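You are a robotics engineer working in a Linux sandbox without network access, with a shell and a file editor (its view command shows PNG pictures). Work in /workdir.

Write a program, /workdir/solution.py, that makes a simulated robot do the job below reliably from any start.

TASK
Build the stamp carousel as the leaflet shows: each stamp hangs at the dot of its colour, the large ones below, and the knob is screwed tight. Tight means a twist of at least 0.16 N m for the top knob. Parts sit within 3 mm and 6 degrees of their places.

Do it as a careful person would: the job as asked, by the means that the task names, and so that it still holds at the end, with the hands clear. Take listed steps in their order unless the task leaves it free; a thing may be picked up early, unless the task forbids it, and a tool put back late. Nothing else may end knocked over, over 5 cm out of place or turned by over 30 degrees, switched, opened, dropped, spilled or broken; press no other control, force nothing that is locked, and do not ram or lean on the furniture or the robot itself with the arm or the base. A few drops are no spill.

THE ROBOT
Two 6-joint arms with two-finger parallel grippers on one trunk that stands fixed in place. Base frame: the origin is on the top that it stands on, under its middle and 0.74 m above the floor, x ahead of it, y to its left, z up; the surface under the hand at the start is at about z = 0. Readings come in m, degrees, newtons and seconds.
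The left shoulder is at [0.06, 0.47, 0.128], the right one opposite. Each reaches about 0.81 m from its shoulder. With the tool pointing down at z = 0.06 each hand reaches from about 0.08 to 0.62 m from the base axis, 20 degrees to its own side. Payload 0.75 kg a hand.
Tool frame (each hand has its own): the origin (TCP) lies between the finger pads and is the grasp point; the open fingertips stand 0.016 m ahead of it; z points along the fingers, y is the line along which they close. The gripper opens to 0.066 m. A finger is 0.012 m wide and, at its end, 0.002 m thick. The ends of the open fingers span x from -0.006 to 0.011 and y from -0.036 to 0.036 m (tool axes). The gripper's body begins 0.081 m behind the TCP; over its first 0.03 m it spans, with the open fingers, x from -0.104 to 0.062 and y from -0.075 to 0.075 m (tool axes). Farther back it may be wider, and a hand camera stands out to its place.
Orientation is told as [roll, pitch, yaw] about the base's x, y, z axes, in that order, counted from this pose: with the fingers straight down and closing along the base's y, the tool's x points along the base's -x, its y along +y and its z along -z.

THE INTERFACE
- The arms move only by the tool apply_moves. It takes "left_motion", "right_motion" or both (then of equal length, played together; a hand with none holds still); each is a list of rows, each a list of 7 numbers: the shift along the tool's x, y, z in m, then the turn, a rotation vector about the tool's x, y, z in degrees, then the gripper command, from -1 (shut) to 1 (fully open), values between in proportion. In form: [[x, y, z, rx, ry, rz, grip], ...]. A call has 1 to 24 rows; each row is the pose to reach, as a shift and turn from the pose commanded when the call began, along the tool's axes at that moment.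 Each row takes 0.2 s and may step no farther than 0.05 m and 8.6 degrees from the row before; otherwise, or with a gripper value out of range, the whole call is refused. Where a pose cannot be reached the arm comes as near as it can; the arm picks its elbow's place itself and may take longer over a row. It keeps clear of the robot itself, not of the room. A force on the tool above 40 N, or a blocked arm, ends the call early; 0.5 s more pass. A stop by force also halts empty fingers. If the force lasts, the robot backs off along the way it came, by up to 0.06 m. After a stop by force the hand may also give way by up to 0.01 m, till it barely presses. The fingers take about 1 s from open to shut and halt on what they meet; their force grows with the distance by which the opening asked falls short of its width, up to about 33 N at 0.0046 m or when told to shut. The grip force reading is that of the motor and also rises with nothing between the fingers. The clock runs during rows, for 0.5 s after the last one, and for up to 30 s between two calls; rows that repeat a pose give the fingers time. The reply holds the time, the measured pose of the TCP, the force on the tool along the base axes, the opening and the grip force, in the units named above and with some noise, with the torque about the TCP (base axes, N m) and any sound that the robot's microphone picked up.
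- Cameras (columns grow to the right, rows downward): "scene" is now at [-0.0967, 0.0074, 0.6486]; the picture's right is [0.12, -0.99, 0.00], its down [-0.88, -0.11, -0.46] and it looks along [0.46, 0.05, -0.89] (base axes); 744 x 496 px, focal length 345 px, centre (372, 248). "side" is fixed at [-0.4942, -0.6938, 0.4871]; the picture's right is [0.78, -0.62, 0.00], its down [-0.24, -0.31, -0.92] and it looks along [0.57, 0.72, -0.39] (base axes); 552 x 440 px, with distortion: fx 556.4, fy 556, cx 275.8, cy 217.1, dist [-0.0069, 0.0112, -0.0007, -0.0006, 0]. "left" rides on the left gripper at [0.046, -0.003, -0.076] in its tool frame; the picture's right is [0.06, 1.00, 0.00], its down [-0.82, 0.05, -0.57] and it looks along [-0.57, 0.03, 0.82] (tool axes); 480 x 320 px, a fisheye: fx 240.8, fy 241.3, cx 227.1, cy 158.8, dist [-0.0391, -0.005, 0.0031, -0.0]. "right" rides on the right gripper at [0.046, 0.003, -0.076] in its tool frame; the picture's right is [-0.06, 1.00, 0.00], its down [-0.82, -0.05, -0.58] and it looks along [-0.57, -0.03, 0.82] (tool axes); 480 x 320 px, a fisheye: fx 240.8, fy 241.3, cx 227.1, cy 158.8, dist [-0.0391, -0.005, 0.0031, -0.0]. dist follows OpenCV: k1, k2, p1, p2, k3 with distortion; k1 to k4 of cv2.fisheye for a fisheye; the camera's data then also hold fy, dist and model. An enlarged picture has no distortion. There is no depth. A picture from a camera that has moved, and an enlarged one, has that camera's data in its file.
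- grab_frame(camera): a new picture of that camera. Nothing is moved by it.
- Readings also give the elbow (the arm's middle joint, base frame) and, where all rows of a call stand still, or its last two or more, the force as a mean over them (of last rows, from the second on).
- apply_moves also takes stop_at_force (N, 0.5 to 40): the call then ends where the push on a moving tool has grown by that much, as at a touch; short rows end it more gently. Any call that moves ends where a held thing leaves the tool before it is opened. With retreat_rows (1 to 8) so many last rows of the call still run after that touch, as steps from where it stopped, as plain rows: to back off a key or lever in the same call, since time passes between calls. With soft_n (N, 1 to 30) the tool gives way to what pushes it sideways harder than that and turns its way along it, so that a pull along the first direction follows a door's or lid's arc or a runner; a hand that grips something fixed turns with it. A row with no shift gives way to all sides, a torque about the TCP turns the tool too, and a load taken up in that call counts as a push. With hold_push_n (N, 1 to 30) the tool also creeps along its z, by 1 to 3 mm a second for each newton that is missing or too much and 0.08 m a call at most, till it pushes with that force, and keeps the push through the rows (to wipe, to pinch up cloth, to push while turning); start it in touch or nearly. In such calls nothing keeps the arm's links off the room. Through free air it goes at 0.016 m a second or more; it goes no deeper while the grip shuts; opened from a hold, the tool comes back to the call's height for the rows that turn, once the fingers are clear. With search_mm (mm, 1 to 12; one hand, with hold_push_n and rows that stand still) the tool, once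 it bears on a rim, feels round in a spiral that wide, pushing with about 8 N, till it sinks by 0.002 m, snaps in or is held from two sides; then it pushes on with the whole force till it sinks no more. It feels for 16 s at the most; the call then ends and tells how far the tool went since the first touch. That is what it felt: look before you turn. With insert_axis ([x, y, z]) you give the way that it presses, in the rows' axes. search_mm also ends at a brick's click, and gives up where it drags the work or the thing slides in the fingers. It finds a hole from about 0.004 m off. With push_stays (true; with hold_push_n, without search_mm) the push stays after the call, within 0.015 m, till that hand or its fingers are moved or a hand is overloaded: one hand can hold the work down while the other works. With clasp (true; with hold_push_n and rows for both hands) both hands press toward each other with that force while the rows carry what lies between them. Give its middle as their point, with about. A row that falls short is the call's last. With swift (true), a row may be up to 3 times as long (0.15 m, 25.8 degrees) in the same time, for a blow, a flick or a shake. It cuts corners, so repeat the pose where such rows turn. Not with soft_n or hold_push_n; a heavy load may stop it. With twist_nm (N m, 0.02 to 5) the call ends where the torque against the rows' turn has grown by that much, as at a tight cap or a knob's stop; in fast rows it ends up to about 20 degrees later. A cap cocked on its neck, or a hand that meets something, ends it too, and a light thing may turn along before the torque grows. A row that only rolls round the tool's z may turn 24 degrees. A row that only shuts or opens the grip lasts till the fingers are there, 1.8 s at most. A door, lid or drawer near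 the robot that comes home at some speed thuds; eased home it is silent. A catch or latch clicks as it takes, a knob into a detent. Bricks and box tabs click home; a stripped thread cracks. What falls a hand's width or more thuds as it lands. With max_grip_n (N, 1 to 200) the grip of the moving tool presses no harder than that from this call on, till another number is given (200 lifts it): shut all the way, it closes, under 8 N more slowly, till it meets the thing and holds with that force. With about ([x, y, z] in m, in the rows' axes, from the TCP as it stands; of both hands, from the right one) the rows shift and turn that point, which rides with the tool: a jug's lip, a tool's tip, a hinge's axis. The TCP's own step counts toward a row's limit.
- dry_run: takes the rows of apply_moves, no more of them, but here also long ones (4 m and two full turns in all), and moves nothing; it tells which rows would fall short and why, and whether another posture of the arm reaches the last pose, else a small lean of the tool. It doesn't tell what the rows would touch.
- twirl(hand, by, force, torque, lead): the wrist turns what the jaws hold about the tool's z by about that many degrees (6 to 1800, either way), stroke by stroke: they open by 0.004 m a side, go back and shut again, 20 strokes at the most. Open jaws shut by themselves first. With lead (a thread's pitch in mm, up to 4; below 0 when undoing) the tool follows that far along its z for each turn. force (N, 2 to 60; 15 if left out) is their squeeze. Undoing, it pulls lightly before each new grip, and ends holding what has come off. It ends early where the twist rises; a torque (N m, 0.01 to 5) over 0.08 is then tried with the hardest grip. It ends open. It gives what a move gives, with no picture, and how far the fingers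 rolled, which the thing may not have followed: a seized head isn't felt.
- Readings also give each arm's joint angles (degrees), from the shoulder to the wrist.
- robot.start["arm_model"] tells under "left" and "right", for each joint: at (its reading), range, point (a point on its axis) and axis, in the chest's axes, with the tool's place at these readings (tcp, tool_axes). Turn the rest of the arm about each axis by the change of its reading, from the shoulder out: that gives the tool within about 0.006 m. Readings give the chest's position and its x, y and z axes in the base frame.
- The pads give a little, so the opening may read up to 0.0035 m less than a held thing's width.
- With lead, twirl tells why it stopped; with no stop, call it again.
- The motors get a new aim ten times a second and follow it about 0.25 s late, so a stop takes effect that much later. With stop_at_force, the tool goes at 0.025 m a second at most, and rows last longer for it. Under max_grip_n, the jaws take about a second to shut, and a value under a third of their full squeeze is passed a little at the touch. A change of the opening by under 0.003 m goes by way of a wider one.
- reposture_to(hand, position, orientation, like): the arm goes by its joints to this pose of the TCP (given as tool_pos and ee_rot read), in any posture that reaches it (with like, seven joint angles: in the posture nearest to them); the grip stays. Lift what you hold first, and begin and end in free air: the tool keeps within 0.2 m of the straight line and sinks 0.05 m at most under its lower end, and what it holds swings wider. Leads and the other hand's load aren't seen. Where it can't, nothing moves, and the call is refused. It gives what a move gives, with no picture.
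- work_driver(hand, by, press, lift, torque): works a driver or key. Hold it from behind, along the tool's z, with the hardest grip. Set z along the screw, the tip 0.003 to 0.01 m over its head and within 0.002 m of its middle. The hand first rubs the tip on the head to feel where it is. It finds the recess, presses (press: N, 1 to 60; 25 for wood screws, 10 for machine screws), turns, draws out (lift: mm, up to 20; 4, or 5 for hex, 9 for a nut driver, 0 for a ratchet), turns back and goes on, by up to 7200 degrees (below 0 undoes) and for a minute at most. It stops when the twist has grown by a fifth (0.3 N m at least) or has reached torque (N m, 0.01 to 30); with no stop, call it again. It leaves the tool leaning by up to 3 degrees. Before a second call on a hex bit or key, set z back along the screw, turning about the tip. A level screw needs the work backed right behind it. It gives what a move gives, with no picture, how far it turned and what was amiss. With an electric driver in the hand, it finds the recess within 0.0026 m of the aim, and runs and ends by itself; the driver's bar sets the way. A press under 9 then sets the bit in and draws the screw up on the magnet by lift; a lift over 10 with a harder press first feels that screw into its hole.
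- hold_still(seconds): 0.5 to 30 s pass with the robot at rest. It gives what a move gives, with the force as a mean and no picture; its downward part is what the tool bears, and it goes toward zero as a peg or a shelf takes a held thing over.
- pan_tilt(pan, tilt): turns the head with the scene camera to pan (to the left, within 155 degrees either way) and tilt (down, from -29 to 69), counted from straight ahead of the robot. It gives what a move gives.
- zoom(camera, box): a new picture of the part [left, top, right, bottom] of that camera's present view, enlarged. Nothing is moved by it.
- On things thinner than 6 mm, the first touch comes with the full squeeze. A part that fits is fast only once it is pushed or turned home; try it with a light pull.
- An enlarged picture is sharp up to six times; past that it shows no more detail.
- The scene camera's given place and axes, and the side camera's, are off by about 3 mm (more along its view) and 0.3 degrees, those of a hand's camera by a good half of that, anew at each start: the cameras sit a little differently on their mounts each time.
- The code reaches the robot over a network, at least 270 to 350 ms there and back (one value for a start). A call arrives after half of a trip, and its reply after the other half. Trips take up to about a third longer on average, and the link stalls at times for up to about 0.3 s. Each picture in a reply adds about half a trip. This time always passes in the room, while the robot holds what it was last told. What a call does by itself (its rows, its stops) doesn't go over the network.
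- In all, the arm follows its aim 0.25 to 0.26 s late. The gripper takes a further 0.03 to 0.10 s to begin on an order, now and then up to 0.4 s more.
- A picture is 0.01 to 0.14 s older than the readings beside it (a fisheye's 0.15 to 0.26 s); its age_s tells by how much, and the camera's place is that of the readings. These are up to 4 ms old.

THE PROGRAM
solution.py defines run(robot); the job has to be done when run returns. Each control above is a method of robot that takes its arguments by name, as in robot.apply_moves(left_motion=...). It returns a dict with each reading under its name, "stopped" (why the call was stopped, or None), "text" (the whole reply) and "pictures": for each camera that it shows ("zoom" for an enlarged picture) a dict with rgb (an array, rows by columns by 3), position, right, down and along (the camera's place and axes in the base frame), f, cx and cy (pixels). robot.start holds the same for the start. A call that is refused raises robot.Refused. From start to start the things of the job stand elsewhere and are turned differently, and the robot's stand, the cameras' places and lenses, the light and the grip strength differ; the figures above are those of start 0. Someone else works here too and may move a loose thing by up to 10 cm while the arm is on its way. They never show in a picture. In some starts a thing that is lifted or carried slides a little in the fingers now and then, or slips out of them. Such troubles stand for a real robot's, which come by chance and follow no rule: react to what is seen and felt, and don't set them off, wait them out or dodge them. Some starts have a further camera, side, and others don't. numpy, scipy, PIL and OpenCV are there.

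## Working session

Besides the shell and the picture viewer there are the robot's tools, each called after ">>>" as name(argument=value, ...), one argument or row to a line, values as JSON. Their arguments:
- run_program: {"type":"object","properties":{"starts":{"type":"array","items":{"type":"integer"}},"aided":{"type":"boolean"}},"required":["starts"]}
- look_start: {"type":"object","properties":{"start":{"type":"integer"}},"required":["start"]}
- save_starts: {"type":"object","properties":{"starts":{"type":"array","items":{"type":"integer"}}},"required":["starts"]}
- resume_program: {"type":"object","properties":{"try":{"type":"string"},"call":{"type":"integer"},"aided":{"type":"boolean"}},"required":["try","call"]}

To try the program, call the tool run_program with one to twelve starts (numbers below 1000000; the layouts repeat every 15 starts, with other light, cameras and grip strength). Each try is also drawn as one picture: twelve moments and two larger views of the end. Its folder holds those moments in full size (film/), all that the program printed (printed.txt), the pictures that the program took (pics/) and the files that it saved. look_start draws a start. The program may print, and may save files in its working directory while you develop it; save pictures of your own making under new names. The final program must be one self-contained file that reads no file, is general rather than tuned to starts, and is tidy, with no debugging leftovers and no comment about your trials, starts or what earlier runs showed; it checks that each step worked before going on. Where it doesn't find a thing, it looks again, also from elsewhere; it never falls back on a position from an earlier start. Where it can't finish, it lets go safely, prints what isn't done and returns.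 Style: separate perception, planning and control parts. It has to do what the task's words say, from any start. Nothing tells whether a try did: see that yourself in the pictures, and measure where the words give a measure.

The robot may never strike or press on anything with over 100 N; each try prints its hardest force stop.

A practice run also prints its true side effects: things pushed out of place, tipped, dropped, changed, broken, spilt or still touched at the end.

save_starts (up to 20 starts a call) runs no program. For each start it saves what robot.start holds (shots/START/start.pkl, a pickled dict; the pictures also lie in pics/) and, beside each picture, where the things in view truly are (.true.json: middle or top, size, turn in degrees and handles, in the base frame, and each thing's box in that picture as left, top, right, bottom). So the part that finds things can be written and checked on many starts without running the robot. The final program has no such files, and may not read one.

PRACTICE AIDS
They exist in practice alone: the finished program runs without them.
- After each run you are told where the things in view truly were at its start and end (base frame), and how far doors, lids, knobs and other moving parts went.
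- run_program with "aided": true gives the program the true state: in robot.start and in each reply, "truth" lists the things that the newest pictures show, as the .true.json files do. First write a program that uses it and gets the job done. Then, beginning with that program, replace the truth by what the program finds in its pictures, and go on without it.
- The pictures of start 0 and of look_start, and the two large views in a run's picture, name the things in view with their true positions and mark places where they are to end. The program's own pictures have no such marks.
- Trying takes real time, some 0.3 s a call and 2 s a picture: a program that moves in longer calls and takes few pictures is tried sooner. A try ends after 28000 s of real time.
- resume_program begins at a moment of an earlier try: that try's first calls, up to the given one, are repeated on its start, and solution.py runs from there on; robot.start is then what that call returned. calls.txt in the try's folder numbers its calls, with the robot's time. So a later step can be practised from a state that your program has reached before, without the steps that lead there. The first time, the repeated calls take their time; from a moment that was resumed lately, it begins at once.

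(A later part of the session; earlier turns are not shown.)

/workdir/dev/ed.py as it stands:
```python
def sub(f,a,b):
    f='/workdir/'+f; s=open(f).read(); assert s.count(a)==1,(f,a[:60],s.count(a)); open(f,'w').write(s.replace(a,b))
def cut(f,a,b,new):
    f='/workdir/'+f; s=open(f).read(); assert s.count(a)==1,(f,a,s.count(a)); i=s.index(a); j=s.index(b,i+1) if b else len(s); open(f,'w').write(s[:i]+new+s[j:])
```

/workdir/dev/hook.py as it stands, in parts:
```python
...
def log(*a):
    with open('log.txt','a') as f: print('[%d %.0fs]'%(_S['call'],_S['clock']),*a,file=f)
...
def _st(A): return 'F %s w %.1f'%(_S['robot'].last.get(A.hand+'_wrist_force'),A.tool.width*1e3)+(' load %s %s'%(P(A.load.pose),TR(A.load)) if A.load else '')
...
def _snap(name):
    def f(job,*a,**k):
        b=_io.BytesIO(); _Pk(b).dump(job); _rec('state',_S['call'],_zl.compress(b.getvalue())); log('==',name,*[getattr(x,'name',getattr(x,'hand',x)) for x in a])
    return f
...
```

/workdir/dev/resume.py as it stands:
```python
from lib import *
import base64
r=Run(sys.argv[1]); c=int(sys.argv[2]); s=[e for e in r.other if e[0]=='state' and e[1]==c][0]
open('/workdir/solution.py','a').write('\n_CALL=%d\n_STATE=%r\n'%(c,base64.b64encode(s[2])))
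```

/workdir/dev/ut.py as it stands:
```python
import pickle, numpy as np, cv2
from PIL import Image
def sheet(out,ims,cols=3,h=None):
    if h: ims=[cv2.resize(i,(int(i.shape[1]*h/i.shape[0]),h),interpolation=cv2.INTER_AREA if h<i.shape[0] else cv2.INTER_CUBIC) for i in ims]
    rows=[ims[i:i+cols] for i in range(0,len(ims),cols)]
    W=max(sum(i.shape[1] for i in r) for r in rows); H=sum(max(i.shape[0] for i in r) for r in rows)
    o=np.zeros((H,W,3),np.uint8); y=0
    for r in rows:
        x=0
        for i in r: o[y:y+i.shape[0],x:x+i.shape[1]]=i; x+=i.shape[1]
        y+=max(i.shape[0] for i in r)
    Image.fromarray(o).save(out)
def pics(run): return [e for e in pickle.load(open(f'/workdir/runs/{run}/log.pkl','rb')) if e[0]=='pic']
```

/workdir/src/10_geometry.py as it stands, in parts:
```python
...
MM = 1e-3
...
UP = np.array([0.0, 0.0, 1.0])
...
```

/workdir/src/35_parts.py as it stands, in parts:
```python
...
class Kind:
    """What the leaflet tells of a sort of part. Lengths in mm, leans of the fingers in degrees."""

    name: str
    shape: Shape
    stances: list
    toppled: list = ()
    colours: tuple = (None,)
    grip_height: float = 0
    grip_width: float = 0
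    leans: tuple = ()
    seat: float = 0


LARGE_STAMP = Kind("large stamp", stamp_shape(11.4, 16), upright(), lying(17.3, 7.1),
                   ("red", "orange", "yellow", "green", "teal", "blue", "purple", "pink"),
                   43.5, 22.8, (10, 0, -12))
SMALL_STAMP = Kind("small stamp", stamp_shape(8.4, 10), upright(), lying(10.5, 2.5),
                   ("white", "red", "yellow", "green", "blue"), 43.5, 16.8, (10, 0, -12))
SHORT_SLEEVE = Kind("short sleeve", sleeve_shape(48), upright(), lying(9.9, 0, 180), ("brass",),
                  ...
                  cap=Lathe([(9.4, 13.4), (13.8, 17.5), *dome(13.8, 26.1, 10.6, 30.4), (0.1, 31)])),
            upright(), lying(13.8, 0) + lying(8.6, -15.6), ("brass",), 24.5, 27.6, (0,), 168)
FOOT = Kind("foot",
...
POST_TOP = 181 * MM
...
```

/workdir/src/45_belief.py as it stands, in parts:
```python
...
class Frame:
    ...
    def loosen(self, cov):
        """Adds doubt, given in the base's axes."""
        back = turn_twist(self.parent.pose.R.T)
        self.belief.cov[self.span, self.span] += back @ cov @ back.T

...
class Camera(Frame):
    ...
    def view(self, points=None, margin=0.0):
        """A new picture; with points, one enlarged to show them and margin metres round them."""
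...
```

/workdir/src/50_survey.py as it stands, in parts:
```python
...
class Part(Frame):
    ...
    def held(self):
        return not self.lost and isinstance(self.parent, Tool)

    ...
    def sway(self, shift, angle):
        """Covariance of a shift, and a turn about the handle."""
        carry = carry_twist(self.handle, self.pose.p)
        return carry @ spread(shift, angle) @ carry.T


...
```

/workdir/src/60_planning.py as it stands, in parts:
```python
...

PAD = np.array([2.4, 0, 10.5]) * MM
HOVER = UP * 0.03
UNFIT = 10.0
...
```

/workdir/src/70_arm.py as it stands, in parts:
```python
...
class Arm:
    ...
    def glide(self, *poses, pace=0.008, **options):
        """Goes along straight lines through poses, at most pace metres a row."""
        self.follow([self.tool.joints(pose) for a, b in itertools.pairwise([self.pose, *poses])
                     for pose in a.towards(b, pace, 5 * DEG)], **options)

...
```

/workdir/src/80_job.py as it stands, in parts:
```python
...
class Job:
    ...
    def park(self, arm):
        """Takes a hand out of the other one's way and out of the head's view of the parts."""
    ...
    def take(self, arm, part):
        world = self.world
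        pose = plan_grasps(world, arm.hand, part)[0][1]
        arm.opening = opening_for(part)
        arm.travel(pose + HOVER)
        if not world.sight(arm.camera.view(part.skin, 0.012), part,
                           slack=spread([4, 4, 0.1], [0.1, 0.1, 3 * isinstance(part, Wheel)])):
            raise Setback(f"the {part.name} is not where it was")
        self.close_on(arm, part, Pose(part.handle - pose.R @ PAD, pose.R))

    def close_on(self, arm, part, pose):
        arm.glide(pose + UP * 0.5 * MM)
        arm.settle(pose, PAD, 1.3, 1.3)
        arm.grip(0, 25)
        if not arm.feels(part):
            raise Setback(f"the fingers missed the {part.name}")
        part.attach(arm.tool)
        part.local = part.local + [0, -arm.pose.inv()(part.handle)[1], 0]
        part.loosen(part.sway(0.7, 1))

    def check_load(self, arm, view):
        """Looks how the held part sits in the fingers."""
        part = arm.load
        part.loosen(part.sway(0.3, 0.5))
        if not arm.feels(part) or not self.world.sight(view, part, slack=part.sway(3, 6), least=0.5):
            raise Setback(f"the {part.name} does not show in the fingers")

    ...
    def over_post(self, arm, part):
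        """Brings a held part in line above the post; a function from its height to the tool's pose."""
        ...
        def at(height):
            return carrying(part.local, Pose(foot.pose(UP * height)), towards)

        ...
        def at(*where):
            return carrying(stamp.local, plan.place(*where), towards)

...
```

```bash
cd /workdir; grep -v "      fit" runs/011_start1/log.txt | cut -c1-230 | head -150
```

```text
[3 1s]   found short sleeve fit 2 0.98 [204.3 151.9   8. ] tilt 0.0 yaw 0.0 err [ 3.3  1.9 -0. ] true tilt 0
[3 1s]   found small wheel fit 10 0.94 [ 26.4 160.7   8. ] tilt 0.0 yaw 68.2 err [ 1.5 -0.2 -0. ] true tilt 0
[3 1s]   found long sleeve fit 4 0.88 [141.6 141.    8. ] tilt 0.0 yaw -0.0 err [ 1.6 -0.  -0. ] true tilt 0
[3 1s]   found foot fit 1 0.82 [140.7  -6.7  -0. ] tilt 0.0 yaw -0.0 err [ 2.6 -0.8  0.5] true tilt 0
[3 1s]   found teal large stamp fit 9 0.74 [  75.6 -162.7    8. ] tilt 0.0 yaw -0.0 err [ 3.6  0.3 -0.5] true tilt 0
[4 1s]   found green small stamp fit 32 0.95 [ 141.  -342.8    8. ] tilt 0.0 yaw 0.0 no truth
[4 1s]   found white small stamp fit 35 0.92 [  10.1 -341.9    8. ] tilt 0.0 yaw 0.0 err [ 4.1 -3.9 -0.5] true tilt 0
[4 1s]   found red small stamp fit 34 0.93 [  75.9 -224.6    8. ] tilt 0.0 yaw 0.0 err [ 3.9 -3.6 -0.5] true tilt 0
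[4 1s]   found blue small stamp fit 31 0.90 [  75.7 -283.5    8. ] tilt 0.0 yaw 0.0 no truth
[4 1s]   found yellow small stamp fit 33 0.90 [  10.6 -165.5    8. ] tilt 0.0 yaw 0.0 err [ 3.6 -3.5 -0.5] true tilt 0
[4 1s]   found yellow large stamp fit 26 0.87 [  75.3 -341.8    8. ] tilt 0.0 yaw -0.0 err [ 4.3 -3.8 -0.5] true tilt 0
[4 1s]   found orange large stamp fit 25 0.85 [  10.1 -283.     8. ] tilt 0.0 yaw 0.0 err [ 4.1 -4.  -0.5] true tilt 0
[4 1s]   found blue large stamp fit 27 0.86 [ 206.5 -283.8    8. ] tilt 0.0 yaw 0.0 err [ 5.5 -2.8 -0.5] true tilt 0
[4 1s]   found red large stamp fit 28 0.84 [ 141.2 -224.5    8. ] tilt 0.0 yaw -0.0 err [ 4.2 -2.5 -0.5] true tilt 0
[4 1s]   found green large stamp fit 30 0.85 [ 206.8 -165.8    8. ] tilt 0.0 yaw -0.0 err [ 4.8 -1.8 -0.5] true tilt 0
[4 1s]   found pink large stamp fit 23 0.84 [ 140.9 -283.3    8. ] tilt 0.0 yaw -0.0 err [ 4.9 -2.3 -0.5] true tilt 0
[4 1s]   found purple large stamp fit 24 0.83 [  10.3 -224.2    8. ] tilt 0.0 yaw -0.0 err [ 3.3 -3.2 -0.5] true tilt 0
[5 1s]   found knob fit 39 0.91 [ -6.7 290.3   8. ] tilt 0.0 yaw 0.0 
[5 1s]   found large wheel fit 42 0.87 [131.8 267.9   8.1] tilt 0.0 yaw 32.2 err [ 0.8 -0.1  0.1] true tilt 0
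[5 1s] == orient left
[6 1s]     route [[396.0, 470.0, 281.0], [94.0, 238.0, 135.0]] worst [0.0, 0.0, 0.0] 0.3s
[7 20s]     travel left [ 94. 238. 135.] miss [ 3.6 -0.7  1.8] q [-82. -15. 124.   1.  79.  -1.] F [1.7, -5.7, 1.3] w 66.0
[9 21s]     offsets left [-0.02 -0.05 -0.27 -0.44 -1.77 -2.69]
[9 21s]     route [[96.0, 230.0, 137.0], [287.0, 364.0, 180.0]] worst [0.0, 0.0, 0.0] 0.4s
[10 25s]     travel left [287. 364. 180.] miss [-0.2  0.  -0.4] q [-25. -20. 120.   0.  82.   3.] F [-0.9, -1.0, -3.5] w 66.0
[10 25s] == orient right
[11 25s]     route [[361.0, -434.0, 288.0], [94.0, -237.0, 135.0]] worst [0.0, 0.0, 0.0] 0.3s
[12 30s]     travel right [  94. -237.  135.] miss [3.1 0.9 2.7] q [ 82. -15. 124.  -1.  79.   0.] F [1.4, 7.1, 1.0] w 66.0
[14 31s]     offsets right [-0.3   0.03  0.12  0.8   1.65 -1.89]
[14 31s]     route [[96.0, -243.0, 137.0], [287.0, -364.0, 180.0]] worst [0.0, 0.0, 0.0] 0.3s
[15 35s]     travel right [ 287. -364.  180.] miss [ 0.3 -0.3 -0.1] q [ 25. -20. 119.  -1.  79.   2.] F [-0.4, -0.4, -4.7] w 66.0
[15 35s] == thread short sleeve
[15 35s] == take left short sleeve
[15 35s]     route [[286.0, 364.0, 180.0], [203.0, 153.0, 86.0]] worst [0.0, 0.0, 0.0] 0.4s
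[16 39s]     travel left [203. 153.  86.] miss [ 0.  -0.5  0.6] q [-66. -11. 138.  -0.  23.   3.] F [1.1, -0.1, 2.7] w 35.0
[17 39s]     seen short sleeve left [205.2 150.4   8.1] tilt 0.0 yaw -0.0 err [4.2 0.4 0.1] true tilt 0
[18 41s]     glide miss [ 0.4 -1.1  0.2] F [-1.5, -1.6, 3.9] w 35.0
[19 42s]     grip (0, 25) 24.2 F [-1.3, 0.5, 1.8] w 18.2
[20 42s]     seen foot scene [142.1  -7.4   0. ] tilt 0.0 yaw 0.0 err [ 4.1 -1.4  0.5] true tilt 0
[20 42s]     route [[221.0, 117.0, 176.0], [142.0, -4.0, 251.0]] worst [0.0, 0.0, 0.0] 0.5s
[21 47s]     travel left [142.  -4. 251.] miss [-1.2  0.1 -0.7] q [-80.   3.  88.   0.  59.   3.] F [-0.7, 8.4, -4.3] w 18.2 load [141.   -7.  202.3] tilt 0.3 yaw -15.0 err [3.  1.9 0.3] true tilt 1
[22 48s]     glide miss [-0.1  0.7 -2.2] F [1.0, -4.1, 3.3] w 18.2 load [141.9  -6.5 185.8] tilt 0.3 yaw -15.1 err [2.9 1.4 1.8] true tilt 1
[23 48s]     held short sleeve left [-0.3 -0.   0.6] [-30.5  -0. ] err [2.3 1.2 2.4] true tilt 0
[23 48s]     seen foot left [143.6  -7.2   0. ] tilt 0.0 yaw 0.0 err [ 5.6 -1.2  0.5] true tilt 0
[24 48s]     held short sleeve scene [-0.6  0.1  1.6] [-30.5   0.2] err [ 5.3 -1.3  1. ] true tilt 1
[26 51s]     settle 2 [-0.7 -0.  -0.5] trim [ 0.01 -0.06  0.03 -0.06 -0.06  0.02]
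[27 51s]     held short sleeve left [-0.6  0.1  1.5] [-30.6   0.1] err [ 5.  -1.   0.8] true tilt 1
[27 51s]     seen foot left [144.   -7.5   0. ] tilt 0.0 yaw 0.0 err [ 6.  -1.4  0.5] true tilt 0
[28 51s]     held short sleeve scene [-0.6  0.1  1.6] [-30.6   0.2] err [ 5.5 -1.3 -0.2] true tilt 1
[30 55s]     settle 2 [-0.4  0.4 -0.5] trim [ 0.02 -0.08  0.01 -0.03 -0.02 -0.01]
[31 56s]     glide miss [0.2 0.4 0.6] F [-0.3, -1.9, 3.5] w 18.2 load [144.2  -6.7 174.6] tilt 0.2 yaw -14.6 err [ 6.2 -0.8  0.6] true tilt 0
[32 57s]     grip (0, 6) 7.6 F [0.1, -0.6, 1.9] w 18.4 load [143.9  -6.7 173.9] tilt 0.3 yaw -14.6 err [ 6.  -1.8  0.9] true tilt 0
[33 59s]     glide miss [1.  0.3 0.6] F [0.4, -0.9, 2.6] w 18.4 load [145.   -7.1 160.6] tilt 0.1 yaw -14.7 err [ 7.  -1.1  0.6] true tilt 0
[34 60s]     glide miss [ 0.5  0.2 -0.2] F [0.7, -0.1, 2.8] w 18.4 load [144.6  -7.1 146.4] tilt 0.1 yaw -14.8 err [ 6.6 -1.1  0.4] true tilt 1
[35 62s]     glide miss [0.7 0.6 0.5] F [1.2, -1.0, 2.5] w 18.4 load [144.8  -6.8 116.9] tilt 0.1 yaw -14.8 err [ 6.7 -0.8 -0.1] true tilt 1
[36 64s]     glide miss [1.  0.4 0.2] F [1.8, 0.4, 4.7] w 18.4 load [145.   -7.   87.2] tilt 0.1 yaw -14.6 err [ 7.1 -1.   0.2] true tilt 0
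[37 66s]     glide miss [ 1.3  0.4 -0.3] F [1.4, -1.2, 3.5] w 18.4 load [145.3  -7.1  56.9] tilt 0.1 yaw -14.7 err [ 7.3 -1.1 -0.1] true tilt 0
[38 68s]     glide miss [1.3 0.4 0.8] F [1.6, 2.1, 4.8] w 18.4 load [145.2  -6.9  27.8] tilt 0.2 yaw -14.7 err [ 7.3 -1.  -0.2] true tilt 0
[39 70s]     grip (0.0348,) 0.0 F [-0.5, -0.6, 3.1] w 34.3 load [143.9  -8.   26.9] tilt 0.2 yaw -14.6 err [ 5.9 -2.   4.9] true tilt 0
[40 72s]     glide miss [ 1.7 -1.2 -0. ] F [1.3, -7.3, -1.1] w 34.3
[40 72s]     route [[136.0, 45.0, 111.0], [287.0, 364.0, 180.0]] worst [0.0, 0.0, 0.0] 0.4s
[41 76s]     travel left [287. 364. 180.] miss [-0.2  1.  -0.7] q [-25. -20. 120.  -0.  82.   3.] F [5.3, -3.8, 1.3] w 34.3
[42 76s]     seen short sleeve scene [143.9  -7.4  22. ] tilt 0.1 yaw -14.6 err [ 5.9 -1.3  0. ] true tilt 0
[42 76s] == thread large wheel
[42 76s] == take left large wheel
[42 76s]     route [[286.0, 365.0, 179.0], [135.0, 270.0, 63.0]] worst [0.0, 0.0, 0.0] 0.4s
[43 80s]     travel left [135. 270.  63.] miss [ 0.6 -0.6  0.5] q [-69. -31. 155.  -0.  39.   3.] F [3.0, -4.2, 0.9] w 34.3
[44 80s]     seen large wheel left [140.1 264.6   8.1] tilt 0.0 yaw 31.5 err [5.2 0.6 0.1] true tilt 0
[45 82s]     glide miss [-0.2 -1.   0.5] F [-1.1, -1.6, 3.2] w 34.3
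[46 84s]     grip (0, 25) 23.7 F [-0.3, 2.5, 4.9] w 19.1
[47 84s]     seen foot scene [144.1  -7.    0. ] tilt 0.0 yaw 0.0 err [ 6.1 -0.9  0.5] true tilt 0
[47 84s]     route [[140.0, 265.0, 83.0], [135.0, 43.0, 253.0]] worst [0.0, 0.0, 0.0] 1.2s
[48 90s]     travel left [144.  -6. 228.] miss [-0.4  0.9 -0.9] q [-80.  11.  79.   0.  73.   2.] F [-2.0, 9.4, -3.9] w 19.1 load [143.7  -5.9 202.1] tilt 0.3 yaw 21.0 err [5.7 2.1 0.1] true tilt 0
[49 91s]     glide miss [-0.6 -0.  -2.4] F [-0.3, -1.1, 2.0] w 19.1 load [143.4  -6.9 185.6] tilt 0.2 yaw 20.9 err [ 5.5  2.2 -0.4] true tilt 0
[50 91s]     held large wheel left [-1.2 -0.1  0. ] [-19.6   0.1] err [5.2 0.6 0.4] true tilt 0
[50 91s]     UNSEEN foot left
[51 91s]     held large wheel scene [-1.2 -0.1  0. ] [-19.6  -0. ] err [5.  0.1 1.8] true tilt 0
[53 94s]     settle 2 [-0.5  0.3  0.3] trim [ 0.04 -0.09 -0.01 -0.04 -0.02  0.03]
[54 94s]     held large wheel left [-1.3 -0.1  0.1] [-19.6   0.1] err [4.9 0.4 0.6] true tilt 0
[54 94s]     UNSEEN foot left
[55 94s]     held large wheel scene [-1.3 -0.1  0.1] [-19.6   0. ] err [ 5.  -0.5  1.1] true tilt 0
[57 98s]     settle 2 [ 0.3 -0.5 -0.6] trim [ 0.04 -0.09  0.07 -0.06  0.01  0.06]
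[58 100s]     glide miss [-0.2 -0.1 -1. ] F [-0.5, -1.3, 1.7] w 19.1 load [143.8  -6.5 173.1] tilt 0.2 yaw 21.1 err [ 5.9 -0.5  1.1] true tilt 0
[59 100s]     grip (0, 6) 7.3 F [-0.2, 1.3, 0.3] w 19.3 load [144.6  -5.1 171.8] tilt 0.4 yaw 21.1 err [ 5.6 -0.1  0.8] true tilt 1
[60 102s]     glide miss [ 0.1 -0.  -0.4] F [0.2, -0.2, 2.2] w 19.3 load [144.1  -6.3 157.4] tilt 0.3 yaw 20.9 err [ 6.2 -0.3  1.4] true tilt 0
[61 104s]     glide miss [ 0.   0.1 -0.3] F [0.4, -0.5, 3.2] w 19.3 load [144.1  -6.2 127.2] tilt 0.2 yaw 20.9 err [ 6.2 -0.2  1.2] true tilt 0
[62 106s]     glide miss [ 0.1  0.2 -0.1] F [1.6, -1.0, 3.6] w 19.3 load [144.1  -6.1  97.1] tilt 0.2 yaw 20.9 err [ 6.2 -0.1  1.1] true tilt 0
[63 108s]     glide miss [ 0.3 -0.1 -0.3] F [0.7, -0.6, 3.3] w 19.3 load [144.3  -6.5  72.7] tilt 0.3 yaw 21.0 err [ 6.4 -0.5  0.7] true tilt 0
[64 109s]     grip (0.0345,) 0.1 F [1.4, -0.9, 2.4] w 34.5 load [145.4  -7.   72.5] tilt 0.2 yaw 21.0 err [ 7.5 -1.   2.5] true tilt 0
[65 111s]     glide miss [ 0.7 -1.  -0.7] F [3.5, -7.8, 0.0] w 34.5
[65 111s]     route [[137.0, 44.0, 131.0], [287.0, 364.0, 180.0]] worst [0.0, 0.0, 0.0] 0.3s
[66 115s]     travel left [287. 364. 180.] miss [-0.3 -1.3  1. ] q [-25. -20. 119.  -0.  83.   3.] F [5.0, -2.9, 1.9] w 34.5
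[67 115s]     seen large wheel scene [143.8  -6.5  70. ] tilt 0.1 yaw 20.9 err [ 5.9 -0.4  0. ] true tilt 0
[67 115s] == hang_next large wheel
[67 115s] == take right orange large stamp
[67 115s]     route [[289.0, -365.0, 180.0], [11.0, -279.0, 92.0]] worst [0.0, 0.0, 0.0] 0.3s
[68 120s]     travel right [  11. -279.   92.] miss [-0.4  0.6  0.3] q [105. -33. 147.  -1.  54.   2.] F [-0.5, 5.5, 2.1] w 38.0
[69 120s]     seen orange large stamp right [   6.6 -279.7    8.1] tilt 0.0 yaw -0.0 err [ 0.6 -0.7 -0.4] true tilt 0
[70 122s]     glide miss [0.  0.8 1.2] F [2.1, 1.9, 4.1] w 38.0
[72 124s]     settle 2 [-0.2  0.5  0.6] trim [ 0.04  0.03  0.05 -0.05 -0.04  0.08]
[73 126s]     grip (0, 25) 23.8 F [2.2, 3.7, -0.8] w 21.4
[73 126s]     route [[6.0, -279.0, 141.0], [92.0, -153.0, 153.0]] worst [0.0, 0.0, 1.0] 0.4s
[74 130s]     travel right [  97. -103.  103.] miss [-0.8 -0.6  0.1] q [ 85.   0. 115.  -3.  53.  11.] F [-1.1, -7.5, -1.4] w 21.4 load [  96.6 -104.5   49.6] tilt 0.2 yaw -27.9 err [-4.4 -1.4 -0.9] true tilt 0
[75 130s]     held orange large stamp right [-0.9 -0.  -0.8] [-9.9  0.3] err [-4.5  0.1 -1.2] true tilt 0
[75 130s]     seen large wheel right [141.9  -6.1  70.1] tilt 0.3 yaw 21.0 err [ 3.9 -0.1  0.1] true tilt 0
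[76 132s]     glide miss [-0.5 -1.  -1.3] F [-0.8, -8.8, -1.4] w 21.4 load [105.3 -88.6  48.4] tilt 0.3 yaw -27.8 err [ 2.2 -0.5 -0.1] true tilt 1
[77 136s]     glide miss [-1.1 -0.3 -1. ] F [-1.2, -8.9, -0.8] w 21.4 load [155.1 -72.6  45.8] tilt 0.3 yaw -27.6 err [ 2.  -1.4  0.3] true tilt 1
[78 136s]     held orange large stamp right [-1.   0.1 -0.8] [-9.9  0.4] err [ 3.  -1.1  0.1] true tilt 1
[78 136s]     seen large wheel right [141.5  -6.3  70.1] tilt 0.3 yaw 56.9 err [ 2.5 -0.2  0.1] true tilt 0
[79 137s]     glide miss [0.3 0.8 0.4] F [1.7, 0.8, 3.8] w 21.4 load [155.9 -71.2  41.3] tilt 0.3 yaw -27.6 err [ 1.8 -0.2 -0.2] true tilt 0
[80 139s]     grip (0.0378,) 0.1 F [0.3, 1.7, 0.7] w 37.5 load [155.6 -71.6  41.1] tilt 0.3 yaw -27.7 err [ 1.5 -0.5  0.6] true tilt 2
[81 140s]     glide miss [-0.  -0.5 -1. ] F [-0.2, -0.2, -4.6] w 37.5
[82 140s]     seen large wheel right [141.4  -6.5  70.1] tilt 0.6 yaw 58.5 err [ 3.4 -0.5  0.1] true tilt 2
[82 140s]     hung orange large stamp right rad/tan/z [0.3 0.2 0.3] tilt 1.1 err [ 3.3 -0.5 -0.3] true tilt 2
[83 140s]     seen large wheel scene [141.7  -6.   70.1] tilt 1.1 yaw 58.2 err [ 3.7 -0.1  0.1] true tilt 2
[83 140s]     UNSEEN orange large stamp scene
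[83 140s] == hang_next large wheel
[83 140s] == take right red large stamp
[83 140s]     route [[156.0, -71.0, 121.0], [139.0, -221.0, 92.0]] worst [0.1, 0.0, 0.0] 0.2s
[84 145s]     travel right [ 139. -221.   92.] miss [0.3 0.3 0.3] q [ 74. -18. 136.  -2.  51.   3.] F [1.3, 6.7, -0.1] w 37.5
[85 145s]     seen red large stamp right [ 138.3 -221.6    7.8] tilt 0.0 yaw -0.0 err [ 1.3  0.4 -0.7] true tilt 0
[86 147s]     glide miss [0.2 0.5 1.3] F [2.2, 0.4, 4.1] w 37.5
[87 148s]     settle 1 [0.1 0.3 0.7] trim [ 0.02  0.04  0.07 -0.01 -0.06  0.03]
[88 149s]     grip (0, 25) 24.2 F [-2.6, -0.3, 2.8] w 21.6
[88 149s]     route [[138.0, -220.0, 88.0], [82.0, -145.0, 153.0]] worst [0.0, 0.0, 1.0] 0.5s
[89 153s]     travel right [ 86. -95. 103.] miss [ 0.3 -1.8 -0.8] q [ 88.   1. 114.  -4.  53.  15.] F [-0.3, -7.5, -1.5] w 21.6 load [ 85.5 -97.5  47.2] tilt 0.7 yaw 4.0 err [ 1.5  1.1 -0.4] true tilt 2
[90 153s]     held red large stamp right [0.6 0.2 0.3] [-10.   -0.8] err [ 2.3  1.9 -1. ] true tilt 2
[90 153s]     seen large wheel right [141.   -5.6  70.2] tilt 1.1 yaw 58.3 err [3.1 0.3 0.2] true tilt 2
[91 155s]     glide miss [-0.4 -0.5 -1. ] F [-0.5, -7.3, -1.1] w 21.6 load [ 93.8 -81.4  47.3] tilt 1.1 yaw 4.0 err [ 1.8  1.1 -1.2] true tilt 2
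[92 160s]     glide miss [-0.5 -0.4 -0.9] F [-1.7, -8.7, -0.9] w 21.6 load [155.1 -71.5  44.5] tilt 1.0 yaw 4.1 err [ 1.1 -0.  -1. ] true tilt 1
[93 160s]     held red large stamp right [0.7 0.1 0.2] [-9.8 -0.9] err [ 2.1 -0.1 -1.3] true tilt 1
[93 160s]     seen large wheel right [140.8  -5.8  70.2] tilt 0.7 yaw 102.6 err [2.9 0.2 0.2] true tilt 0
[94 162s]     settle 1 [-0.1 -0.3 -1. ] trim [-0.01  0.03  0.01  0.04  0.01 -0.04]
[95 163s]     glide miss [0.3 0.8 1.1] F [0.0, 0.5, 3.6] w 21.6 load [155.4 -70.5  41.3] tilt 0.7 yaw 4.0 err [ 0.7  0.4 -0.2] true tilt 1
[96 164s]     grip (0.0378,) 0.1 F [0.7, 1.5, 0.4] w 37.5 load [155.4 -70.2  41. ] tilt 0.7 yaw 4.0 err [ 1.7  0.6 -0.5] true tilt 1
[97 166s]     glide miss [-0.1 -0.6 -1.6] F [-0.3, 0.5, -5.8] w 37.5
[98 166s]     seen large wheel right [140.7  -6.   70.2] tilt 0.7 yaw 103.7 err [2.8 0.1 0.2] true tilt 1
[98 166s]     hung red large stamp right rad/tan/z [-0.2  0.3  0.7] tilt 0.7 err [ 2.8  0.6 -0.6] true tilt 1
[99 166s]     seen large wheel scene [140.7  -6.1  70.2] tilt 0.8 yaw 103.7 err [ 2.8 -0.   0.2] true tilt 1
[99 166s]     UNSEEN red large stamp scene
[99 166s] == hang_next large wheel
[99 166s] == take right pink large stamp
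[99 166s]     route [[157.0, -70.0, 122.0], [137.0, -279.0, 92.0]] worst [0.1, 0.0, 0.0] 0.4s
[100 171s]     travel right [ 137. -279.   92.] miss [-0.7  0.3  0.8] q [ 70. -30. 145.  -2.  54.   3.] F [3.0, 4.6, 1.2] w 37.5
[101 171s]     seen pink large stamp right [ 136.4 -279.9    7.8] tilt 0.0 yaw 0.0 err [ 0.4  1.1 -0.7] true tilt 0
[102 173s]     glide miss [-0.2  0.   1.6] F [2.4, 0.1, 3.5] w 37.5
[103 174s]     settle 1 [-0.2  0.4  0.3] trim [-0.03  0.01  0.04  0.04 -0.03 -0.06]
[104 175s]     grip (0, 25) 24.8 F [-0.5, 1.7, 4.1] w 21.6
[104 175s]     route [[137.0, -279.0, 62.0], [82.0, -146.0, 154.0]] worst [0.0, 0.0, 0.9] 0.4s
[105 179s]     travel right [ 86. -96. 104.] miss [ 0.  -1.2 -1.2] q [ 88.   1. 114.  -3.  54.  13.] F [-1.0, -7.8, -1.6] w 21.6 load [ 85.  -97.8  48.6] tilt 0.8 yaw 9.1 err [ 1.3  2.2 -0.9] true tilt 2
```

View /workdir/runs/011_start1/film.png

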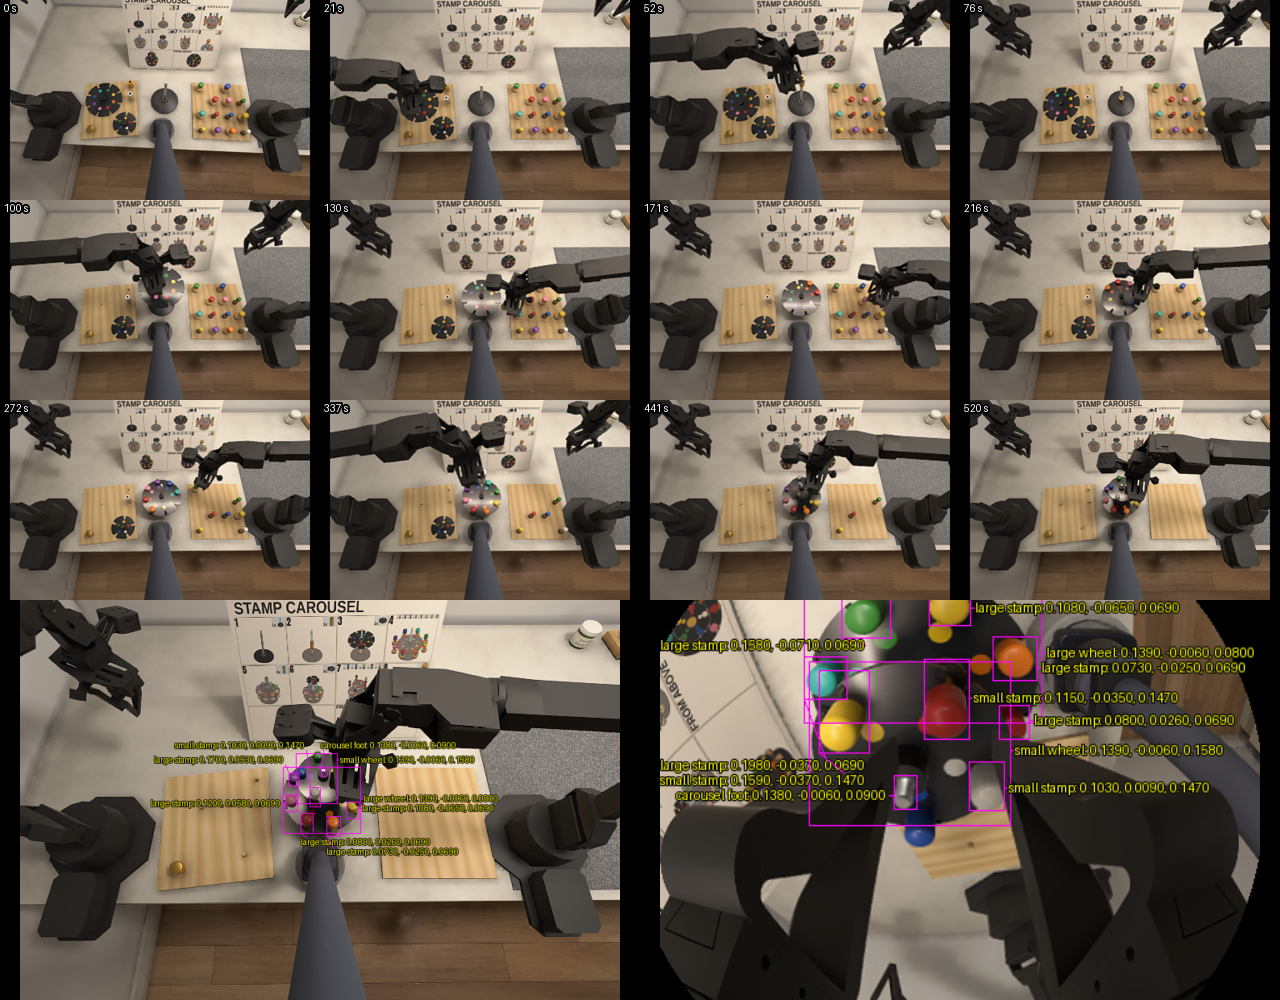

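```bash
cd /workdir && ls runs/011_start1/film; python3 - <<'E'
import sys; sys.path.insert(0,'dev')
from ut import *
import glob
I=[]
for r in (1,3):
    f=sorted(glob.glob(f'runs/011_start{r}/film/*.png')); 
    im=np.array(Image.open([x for x in f if 'scene' in x or True][11]).convert('RGB')); print(im.shape)
    h,w=im.shape[:2]; I.append(im[int(h*.35):int(h*.8),int(w*.2):int(w*.62)])
sheet('pics/a.png',I,2,560)
E
grep -E "hung|UNSEEN|Traceback|>>" runs/011_start1/log.txt runs/011_start3/log.txt runs/011_start0/log.txt| grep -v "UNSEEN.*stamp scene" | cut -c10-200
```

```text
00_0s.png
01_21s.png
02_52s.png
03_76s.png
04_100s.png
05_130s.png
06_171s.png
07_216s.png
08_272s.png
09_337s.png
10_441s.png
11_520s.png
(400, 640, 3)
(400, 640, 3)
start1/log.txt:[50 91s]     UNSEEN foot left
start1/log.txt:[54 94s]     UNSEEN foot left
start1/log.txt:[82 140s]     hung orange large stamp right rad/tan/z [0.3 0.2 0.3] tilt 1.1 err [ 3.3 -0.5 -0.3] true tilt 2
start1/log.txt:[98 166s]     hung red large stamp right rad/tan/z [-0.2  0.3  0.7] tilt 0.7 err [ 2.8  0.6 -0.6] true tilt 1
start1/log.txt:[113 191s]     hung pink large stamp right rad/tan/z [-0.5 -0.5  0.6] tilt 1.3 err [ 2.   0.3 -0. ] true tilt 2
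start1/log.txt:[129 217s]     hung purple large stamp right rad/tan/z [0.  0.4 0.5] tilt 1.1 err [ 1.  -0.  -0.4] true tilt 2
start1/log.txt:[145 243s]     hung blue large stamp right rad/tan/z [-0.1  0.6  0.2] tilt 1.2 err [ 1.   0.7 -0.1] true tilt 2
start1/log.txt:[161 267s]     hung teal large stamp right rad/tan/z [0.3 0.6 0.2] tilt 1.0 err [ 0.2  1.3 -0.6] true tilt 1
start1/log.txt:[177 293s]     hung green large stamp right rad/tan/z [ 0.9 -0.4  0.3] tilt 1.0 err [ 0.5  0.5 -0.2] true tilt 0
start1/log.txt:[193 318s]     hung yellow large stamp right rad/tan/z [0.1 0.3 1. ] tilt 1.1 err [1.1 0.9 0. ] true tilt 0
start1/log.txt:[227 375s]     UNSEEN foot left
start1/log.txt:[231 378s]     UNSEEN foot left
start1/log.txt:[254 417s]     hung white small stamp right rad/tan/z [-0.3  0.   1.4] tilt 0.9 err [ 1.3 -0.7 -0.2] true tilt 0
start1/log.txt:[268 442s]     hung blue small stamp right rad/tan/z [-0.   0.1  1.1] tilt 1.0 no truth
start1/log.txt:[283 470s]     hung green small stamp right rad/tan/z [-0.2  0.5  1.5] tilt 0.8 no truth
start1/log.txt:[299 494s]     hung yellow small stamp right rad/tan/z [-0.2  0.2  1.1] tilt 1.0 err [ 1.4 -0.  -0.4] true tilt 0
start1/log.txt:[315 519s]     hung red small stamp right rad/tan/z [-0.2 -0.   1.3] tilt 0.8 err [ 1.8  0.5 -0.2] true tilt 0
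start3/log.txt:[51 99s]     UNSEEN foot left
start3/log.txt:[55 103s]     UNSEEN foot left
start3/log.txt:[82 152s]     hung orange large stamp right rad/tan/z [ 0.2 -0.3 -0.2] tilt 1.3 err [ 2.   0.2 -0.2] true tilt 1
start3/log.txt:[97 178s]     hung red large stamp right rad/tan/z [0.4 0.  0.8] tilt 0.8 err [ 2.8  0.1 -0.4] true tilt 1
start3/log.txt:[112 204s]     hung pink large stamp right rad/tan/z [ 0.3 -0.   0.3] tilt 1.4 err [ 1.8 -0.   0.1] true tilt 2
start3/log.txt:[127 231s]     hung purple large stamp right rad/tan/z [ 0.5 -0.1 -0.3] tilt 1.3 err [ 1.9 -0.2 -1. ] true tilt 2
start3/log.txt:[143 259s]     hung blue large stamp right rad/tan/z [ 1.3 -0.3  0.1] tilt 1.3 err [ 1.4  0.5 -0.7] true tilt 2
start3/log.txt:[159 284s]     hung teal large stamp right rad/tan/z [ 0.7 -0.1  0.3] tilt 1.4 err [ 1.1  0.6 -0.9] true tilt 1
start3/log.txt:[177 313s]     hung green large stamp right rad/tan/z [0.5 0.  0.4] tilt 1.2 err [ 1.  -0.6 -0.5] true tilt 0
start3/log.txt:[193 340s]     hung yellow large stamp right rad/tan/z [-0.  -0.   0.3] tilt 1.3 err [ 0.8 -0.1 -1.1] true tilt 0
start3/log.txt:[223 396s]     UNSEEN foot left
start3/log.txt:[226 399s]     UNSEEN foot left
start3/log.txt:[249 442s]     hung white small stamp right rad/tan/z [-0.3  0.3  1.6] tilt 0.7 err [ 2.3 -2.3  0.8] true tilt 0
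start3/log.txt:[263 469s]     hung blue small stamp right rad/tan/z [-0.1 -0.   1.3] tilt 1.2 no truth
start3/log.txt:[277 495s]     hung green small stamp right rad/tan/z [1.1 0.2 1.2] tilt 0.7 no truth
start3/log.txt:[291 521s]     hung yellow small stamp right rad/tan/z [0.2 0.2 1.5] tilt 0.6 err [ 1.7 -2.  -0.2] true tilt 0
start3/log.txt:[309 549s]     hung red small stamp right rad/tan/z [0.1 0.5 1.2] tilt 0.7 err [ 1.8 -1.5 -0.7] true tilt 0
start0/log.txt:[51 99s]     UNSEEN foot left
start0/log.txt:[54 101s]     UNSEEN foot left
start0/log.txt:[79 145s]     hung orange large stamp right rad/tan/z [ 0.5  0.  -0.1] tilt 1.4 err [ 2.1 -0.1 -1.1] true tilt 1
start0/log.txt:[97 172s]     hung red large stamp right rad/tan/z [0.3 0.4 0.5] tilt 1.2 err [2.1 0.7 0.2] true tilt 1
start0/log.txt:[115 201s]     hung pink large stamp right rad/tan/z [-0.5  0.8  0. ] tilt 2.0 err [ 2.1  0.1 -0.1] true tilt 2
start0/log.txt:[132 228s]     hung purple large stamp right rad/tan/z [0.1 0.6 0.1] tilt 1.1 err [ 2.6  0.1 -1.1] true tilt 2
start0/log.txt:[151 257s]     hung blue large stamp right rad/tan/z [-0.5  0.4 -0.3] tilt 1.5 err [ 1.7  0.3 -0.3] true tilt 2
start0/log.txt:[154 262s]     UNSEEN teal large stamp right
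start0/log.txt:[154 262s] Traceback (most recent call last):
```

View /workdir/pics/a.png

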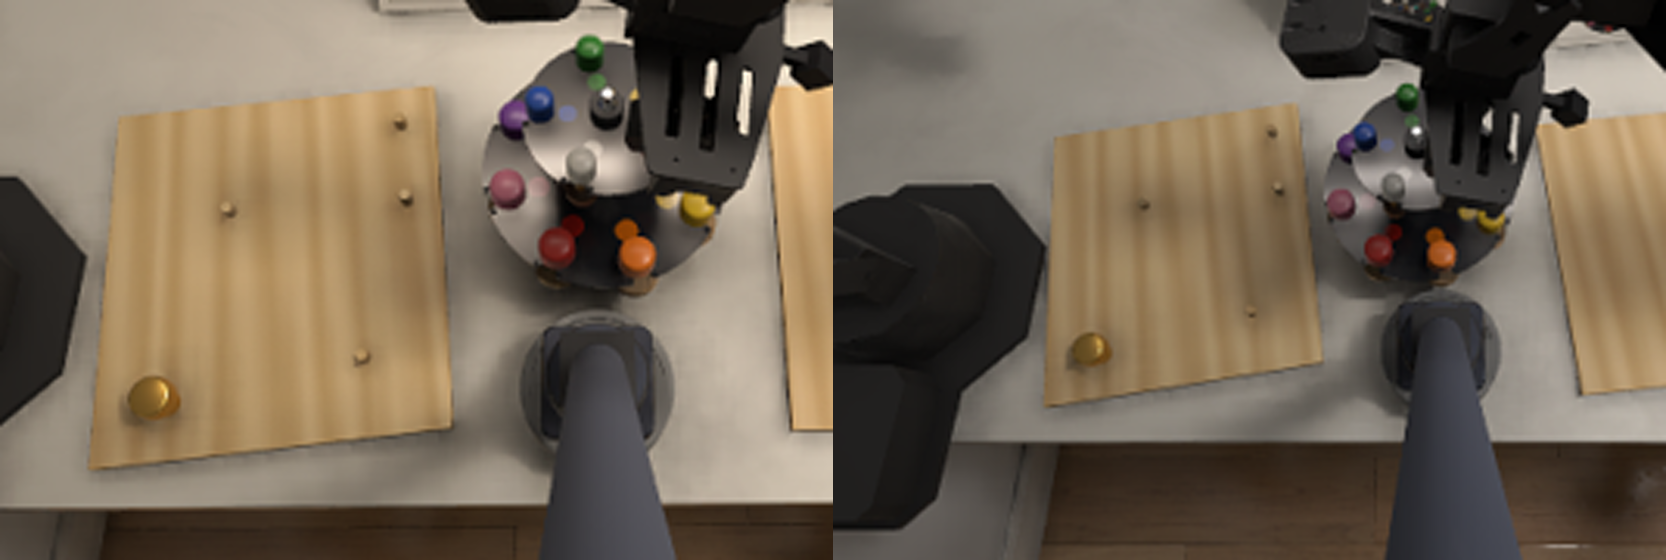

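```bash
cd /workdir/dev && python3 - <<'E'
from ed import *
sub('src/35_parts.py','''    seat: float = 0
''','''    seat: float = 0
    pinch: tuple = (2.4, 0, 10.5)

    @property
    def pad(self):
        """The point of the tool at which the part's handle is held."""
        return np.array(self.pinch) * MM
''')
sub('src/35_parts.py','''("brass",), 24.5, 27.6, (0,), 168)''','''("brass",), 23, 27.6, (0,), 168, (0, 0, 3))''')
sub('src/60_planning.py','PAD = np.array([2.4, 0, 10.5]) * MM\n','')
sub('src/60_planning.py','R @ PAD','R @ part.kind.pad')
sub('src/80_job.py','pose.R @ PAD','pose.R @ part.kind.pad')
sub('src/80_job.py','pose, PAD,','pose, part.kind.pad,')
sub('src/80_job.py','''        part.loosen(part.sway(0.7, 1))
''','''        part.loosen(part.sway(0.7, 1))
        arm.glide(arm.pose + UP * 0.022, pace=0.006)
''')
sub('dev/hook.py','-PAD','-p.kind.pad')
E
cat > e7.py <<'E'


def experiment(job):
    W=job.world; L,R=job.arms; K=W.knob; rb=job.robot
    job.park(R); job.take(L,K); at=job.over_post(L,K)
    def pics():
        v=L.camera.view(K.skin,0.02); v2=W.overhead.view(W.large_wheel.skin,0.02); return v
    _snap('x')(job)
    for d in (0.001,-0.001,-0.003,-0.005):
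        L.glide(at(POST_TOP+d),pace=0.002)
    job.check_load(L,pics()); _snap('x')(job)
    for k in range(5):
        r=L.take(rb.twirl(hand='left',by=360 if k<2 else 1800,lead=1.25,torque=0.25)); log('twirl',_st(L),r['left_ft_torque'],{k:v for k,v in r.items() if not k.startswith(('left','right','chest','pict','text','truth'))}); pics()
        log([(t['name'],t['centre'],t.get('turn',t.get('yaw'))) for t in rb.truth if 'stamp' not in t['name']])
E
cd ..; ./mk dev/e7.py; python3 dev/resume.py 011_start1 316; tail -3 runs/011_start1/calls.txt
```

```text
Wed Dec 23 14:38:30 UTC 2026
314 518.7 s apply_moves
315 519.0 s zoom
316 519.6 s zoom
```

>>> resume_program(
  try="011_start1",
  call=316,
  aided=true,
)

```text
start 1: the program ran to its end; ended at 612 s after 36 calls; force stops 0; side effects: none; picture: runs/012_start1/film.png
truly, at the start (base frame, m): carousel foot middle [0.138, -0.006, 0.09], turned -77.0 degrees; short sleeve middle [0.201, 0.15, 0.032], turned -83.0 degrees; large wheel middle [0.131, 0.268, 0.018], turned -58.0 degrees; large stamp middle [0.137, -0.222, 0.035], turned -91.0 degrees; large stamp middle [0.006, -0.279, 0.035], turned -91.0 degrees; large stamp middle [0.071, -0.338, 0.035], turned -91.0 degrees; large stamp middle [0.202, -0.164, 0.035], turned -91.0 degrees; large stamp middle [0.072, -0.163, 0.035], turned -91.0 degrees; large stamp middle [0.201, -0.281, 0.035], turned -91.0 degrees; large stamp middle [0.007, -0.221, 0.035], turned -91.0 degrees; large stamp middle [0.136, -0.281, 0.035], turned -91.0 degrees; long sleeve middle [0.14, 0.141, 0.037], turned -83.0 degrees; small wheel middle [0.025, 0.161, 0.018], turned -58.0 degrees; small stamp middle [0.006, -0.338, 0.035], turned -91.0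 degrees; small stamp middle [0.072, -0.221, 0.035], turned -91.0 degrees; small stamp middle [0.007, -0.162, 0.035], turned -91.0 degrees
truly, at the end (base frame, m): carousel foot middle [0.138, -0.006, 0.09], turned -77.0 degrees; short sleeve middle [0.139, -0.006, 0.046], turned -96.0 degrees; large wheel middle [0.139, -0.006, 0.08], turned -118.0 degrees; large stamp middle [0.08, 0.026, 0.069], turned 142.0 degrees; large stamp middle [0.073, -0.025, 0.069], turned 156.0 degrees; large stamp middle [0.108, -0.065, 0.069], turned -92.0 degrees; large stamp middle [0.158, -0.071, 0.069], turned -75.0 degrees; large stamp middle [0.198, -0.037, 0.069], turned -53.0 degrees; large stamp middle [0.202, 0.014, 0.069], turned 26.0 degrees; large stamp middle [0.17, 0.053, 0.069], turned 24.0 degrees; large stamp middle [0.12, 0.058, 0.069], turned 102.0 degrees; long sleeve middle [0.138, -0.006, 0.119], turned -93.0 degrees; small wheel middle [0.139, -0.006, 0.158], turned -112.0 degrees; small stamp middle [0.103, 0.009, 0.147], turned 90.0 degrees; small stamp middle [0.115, -0.035, 0.147], turned -95.0 degrees; small stamp middle [0.159, -0.037, 0.147], turned -109.0 degrees
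```

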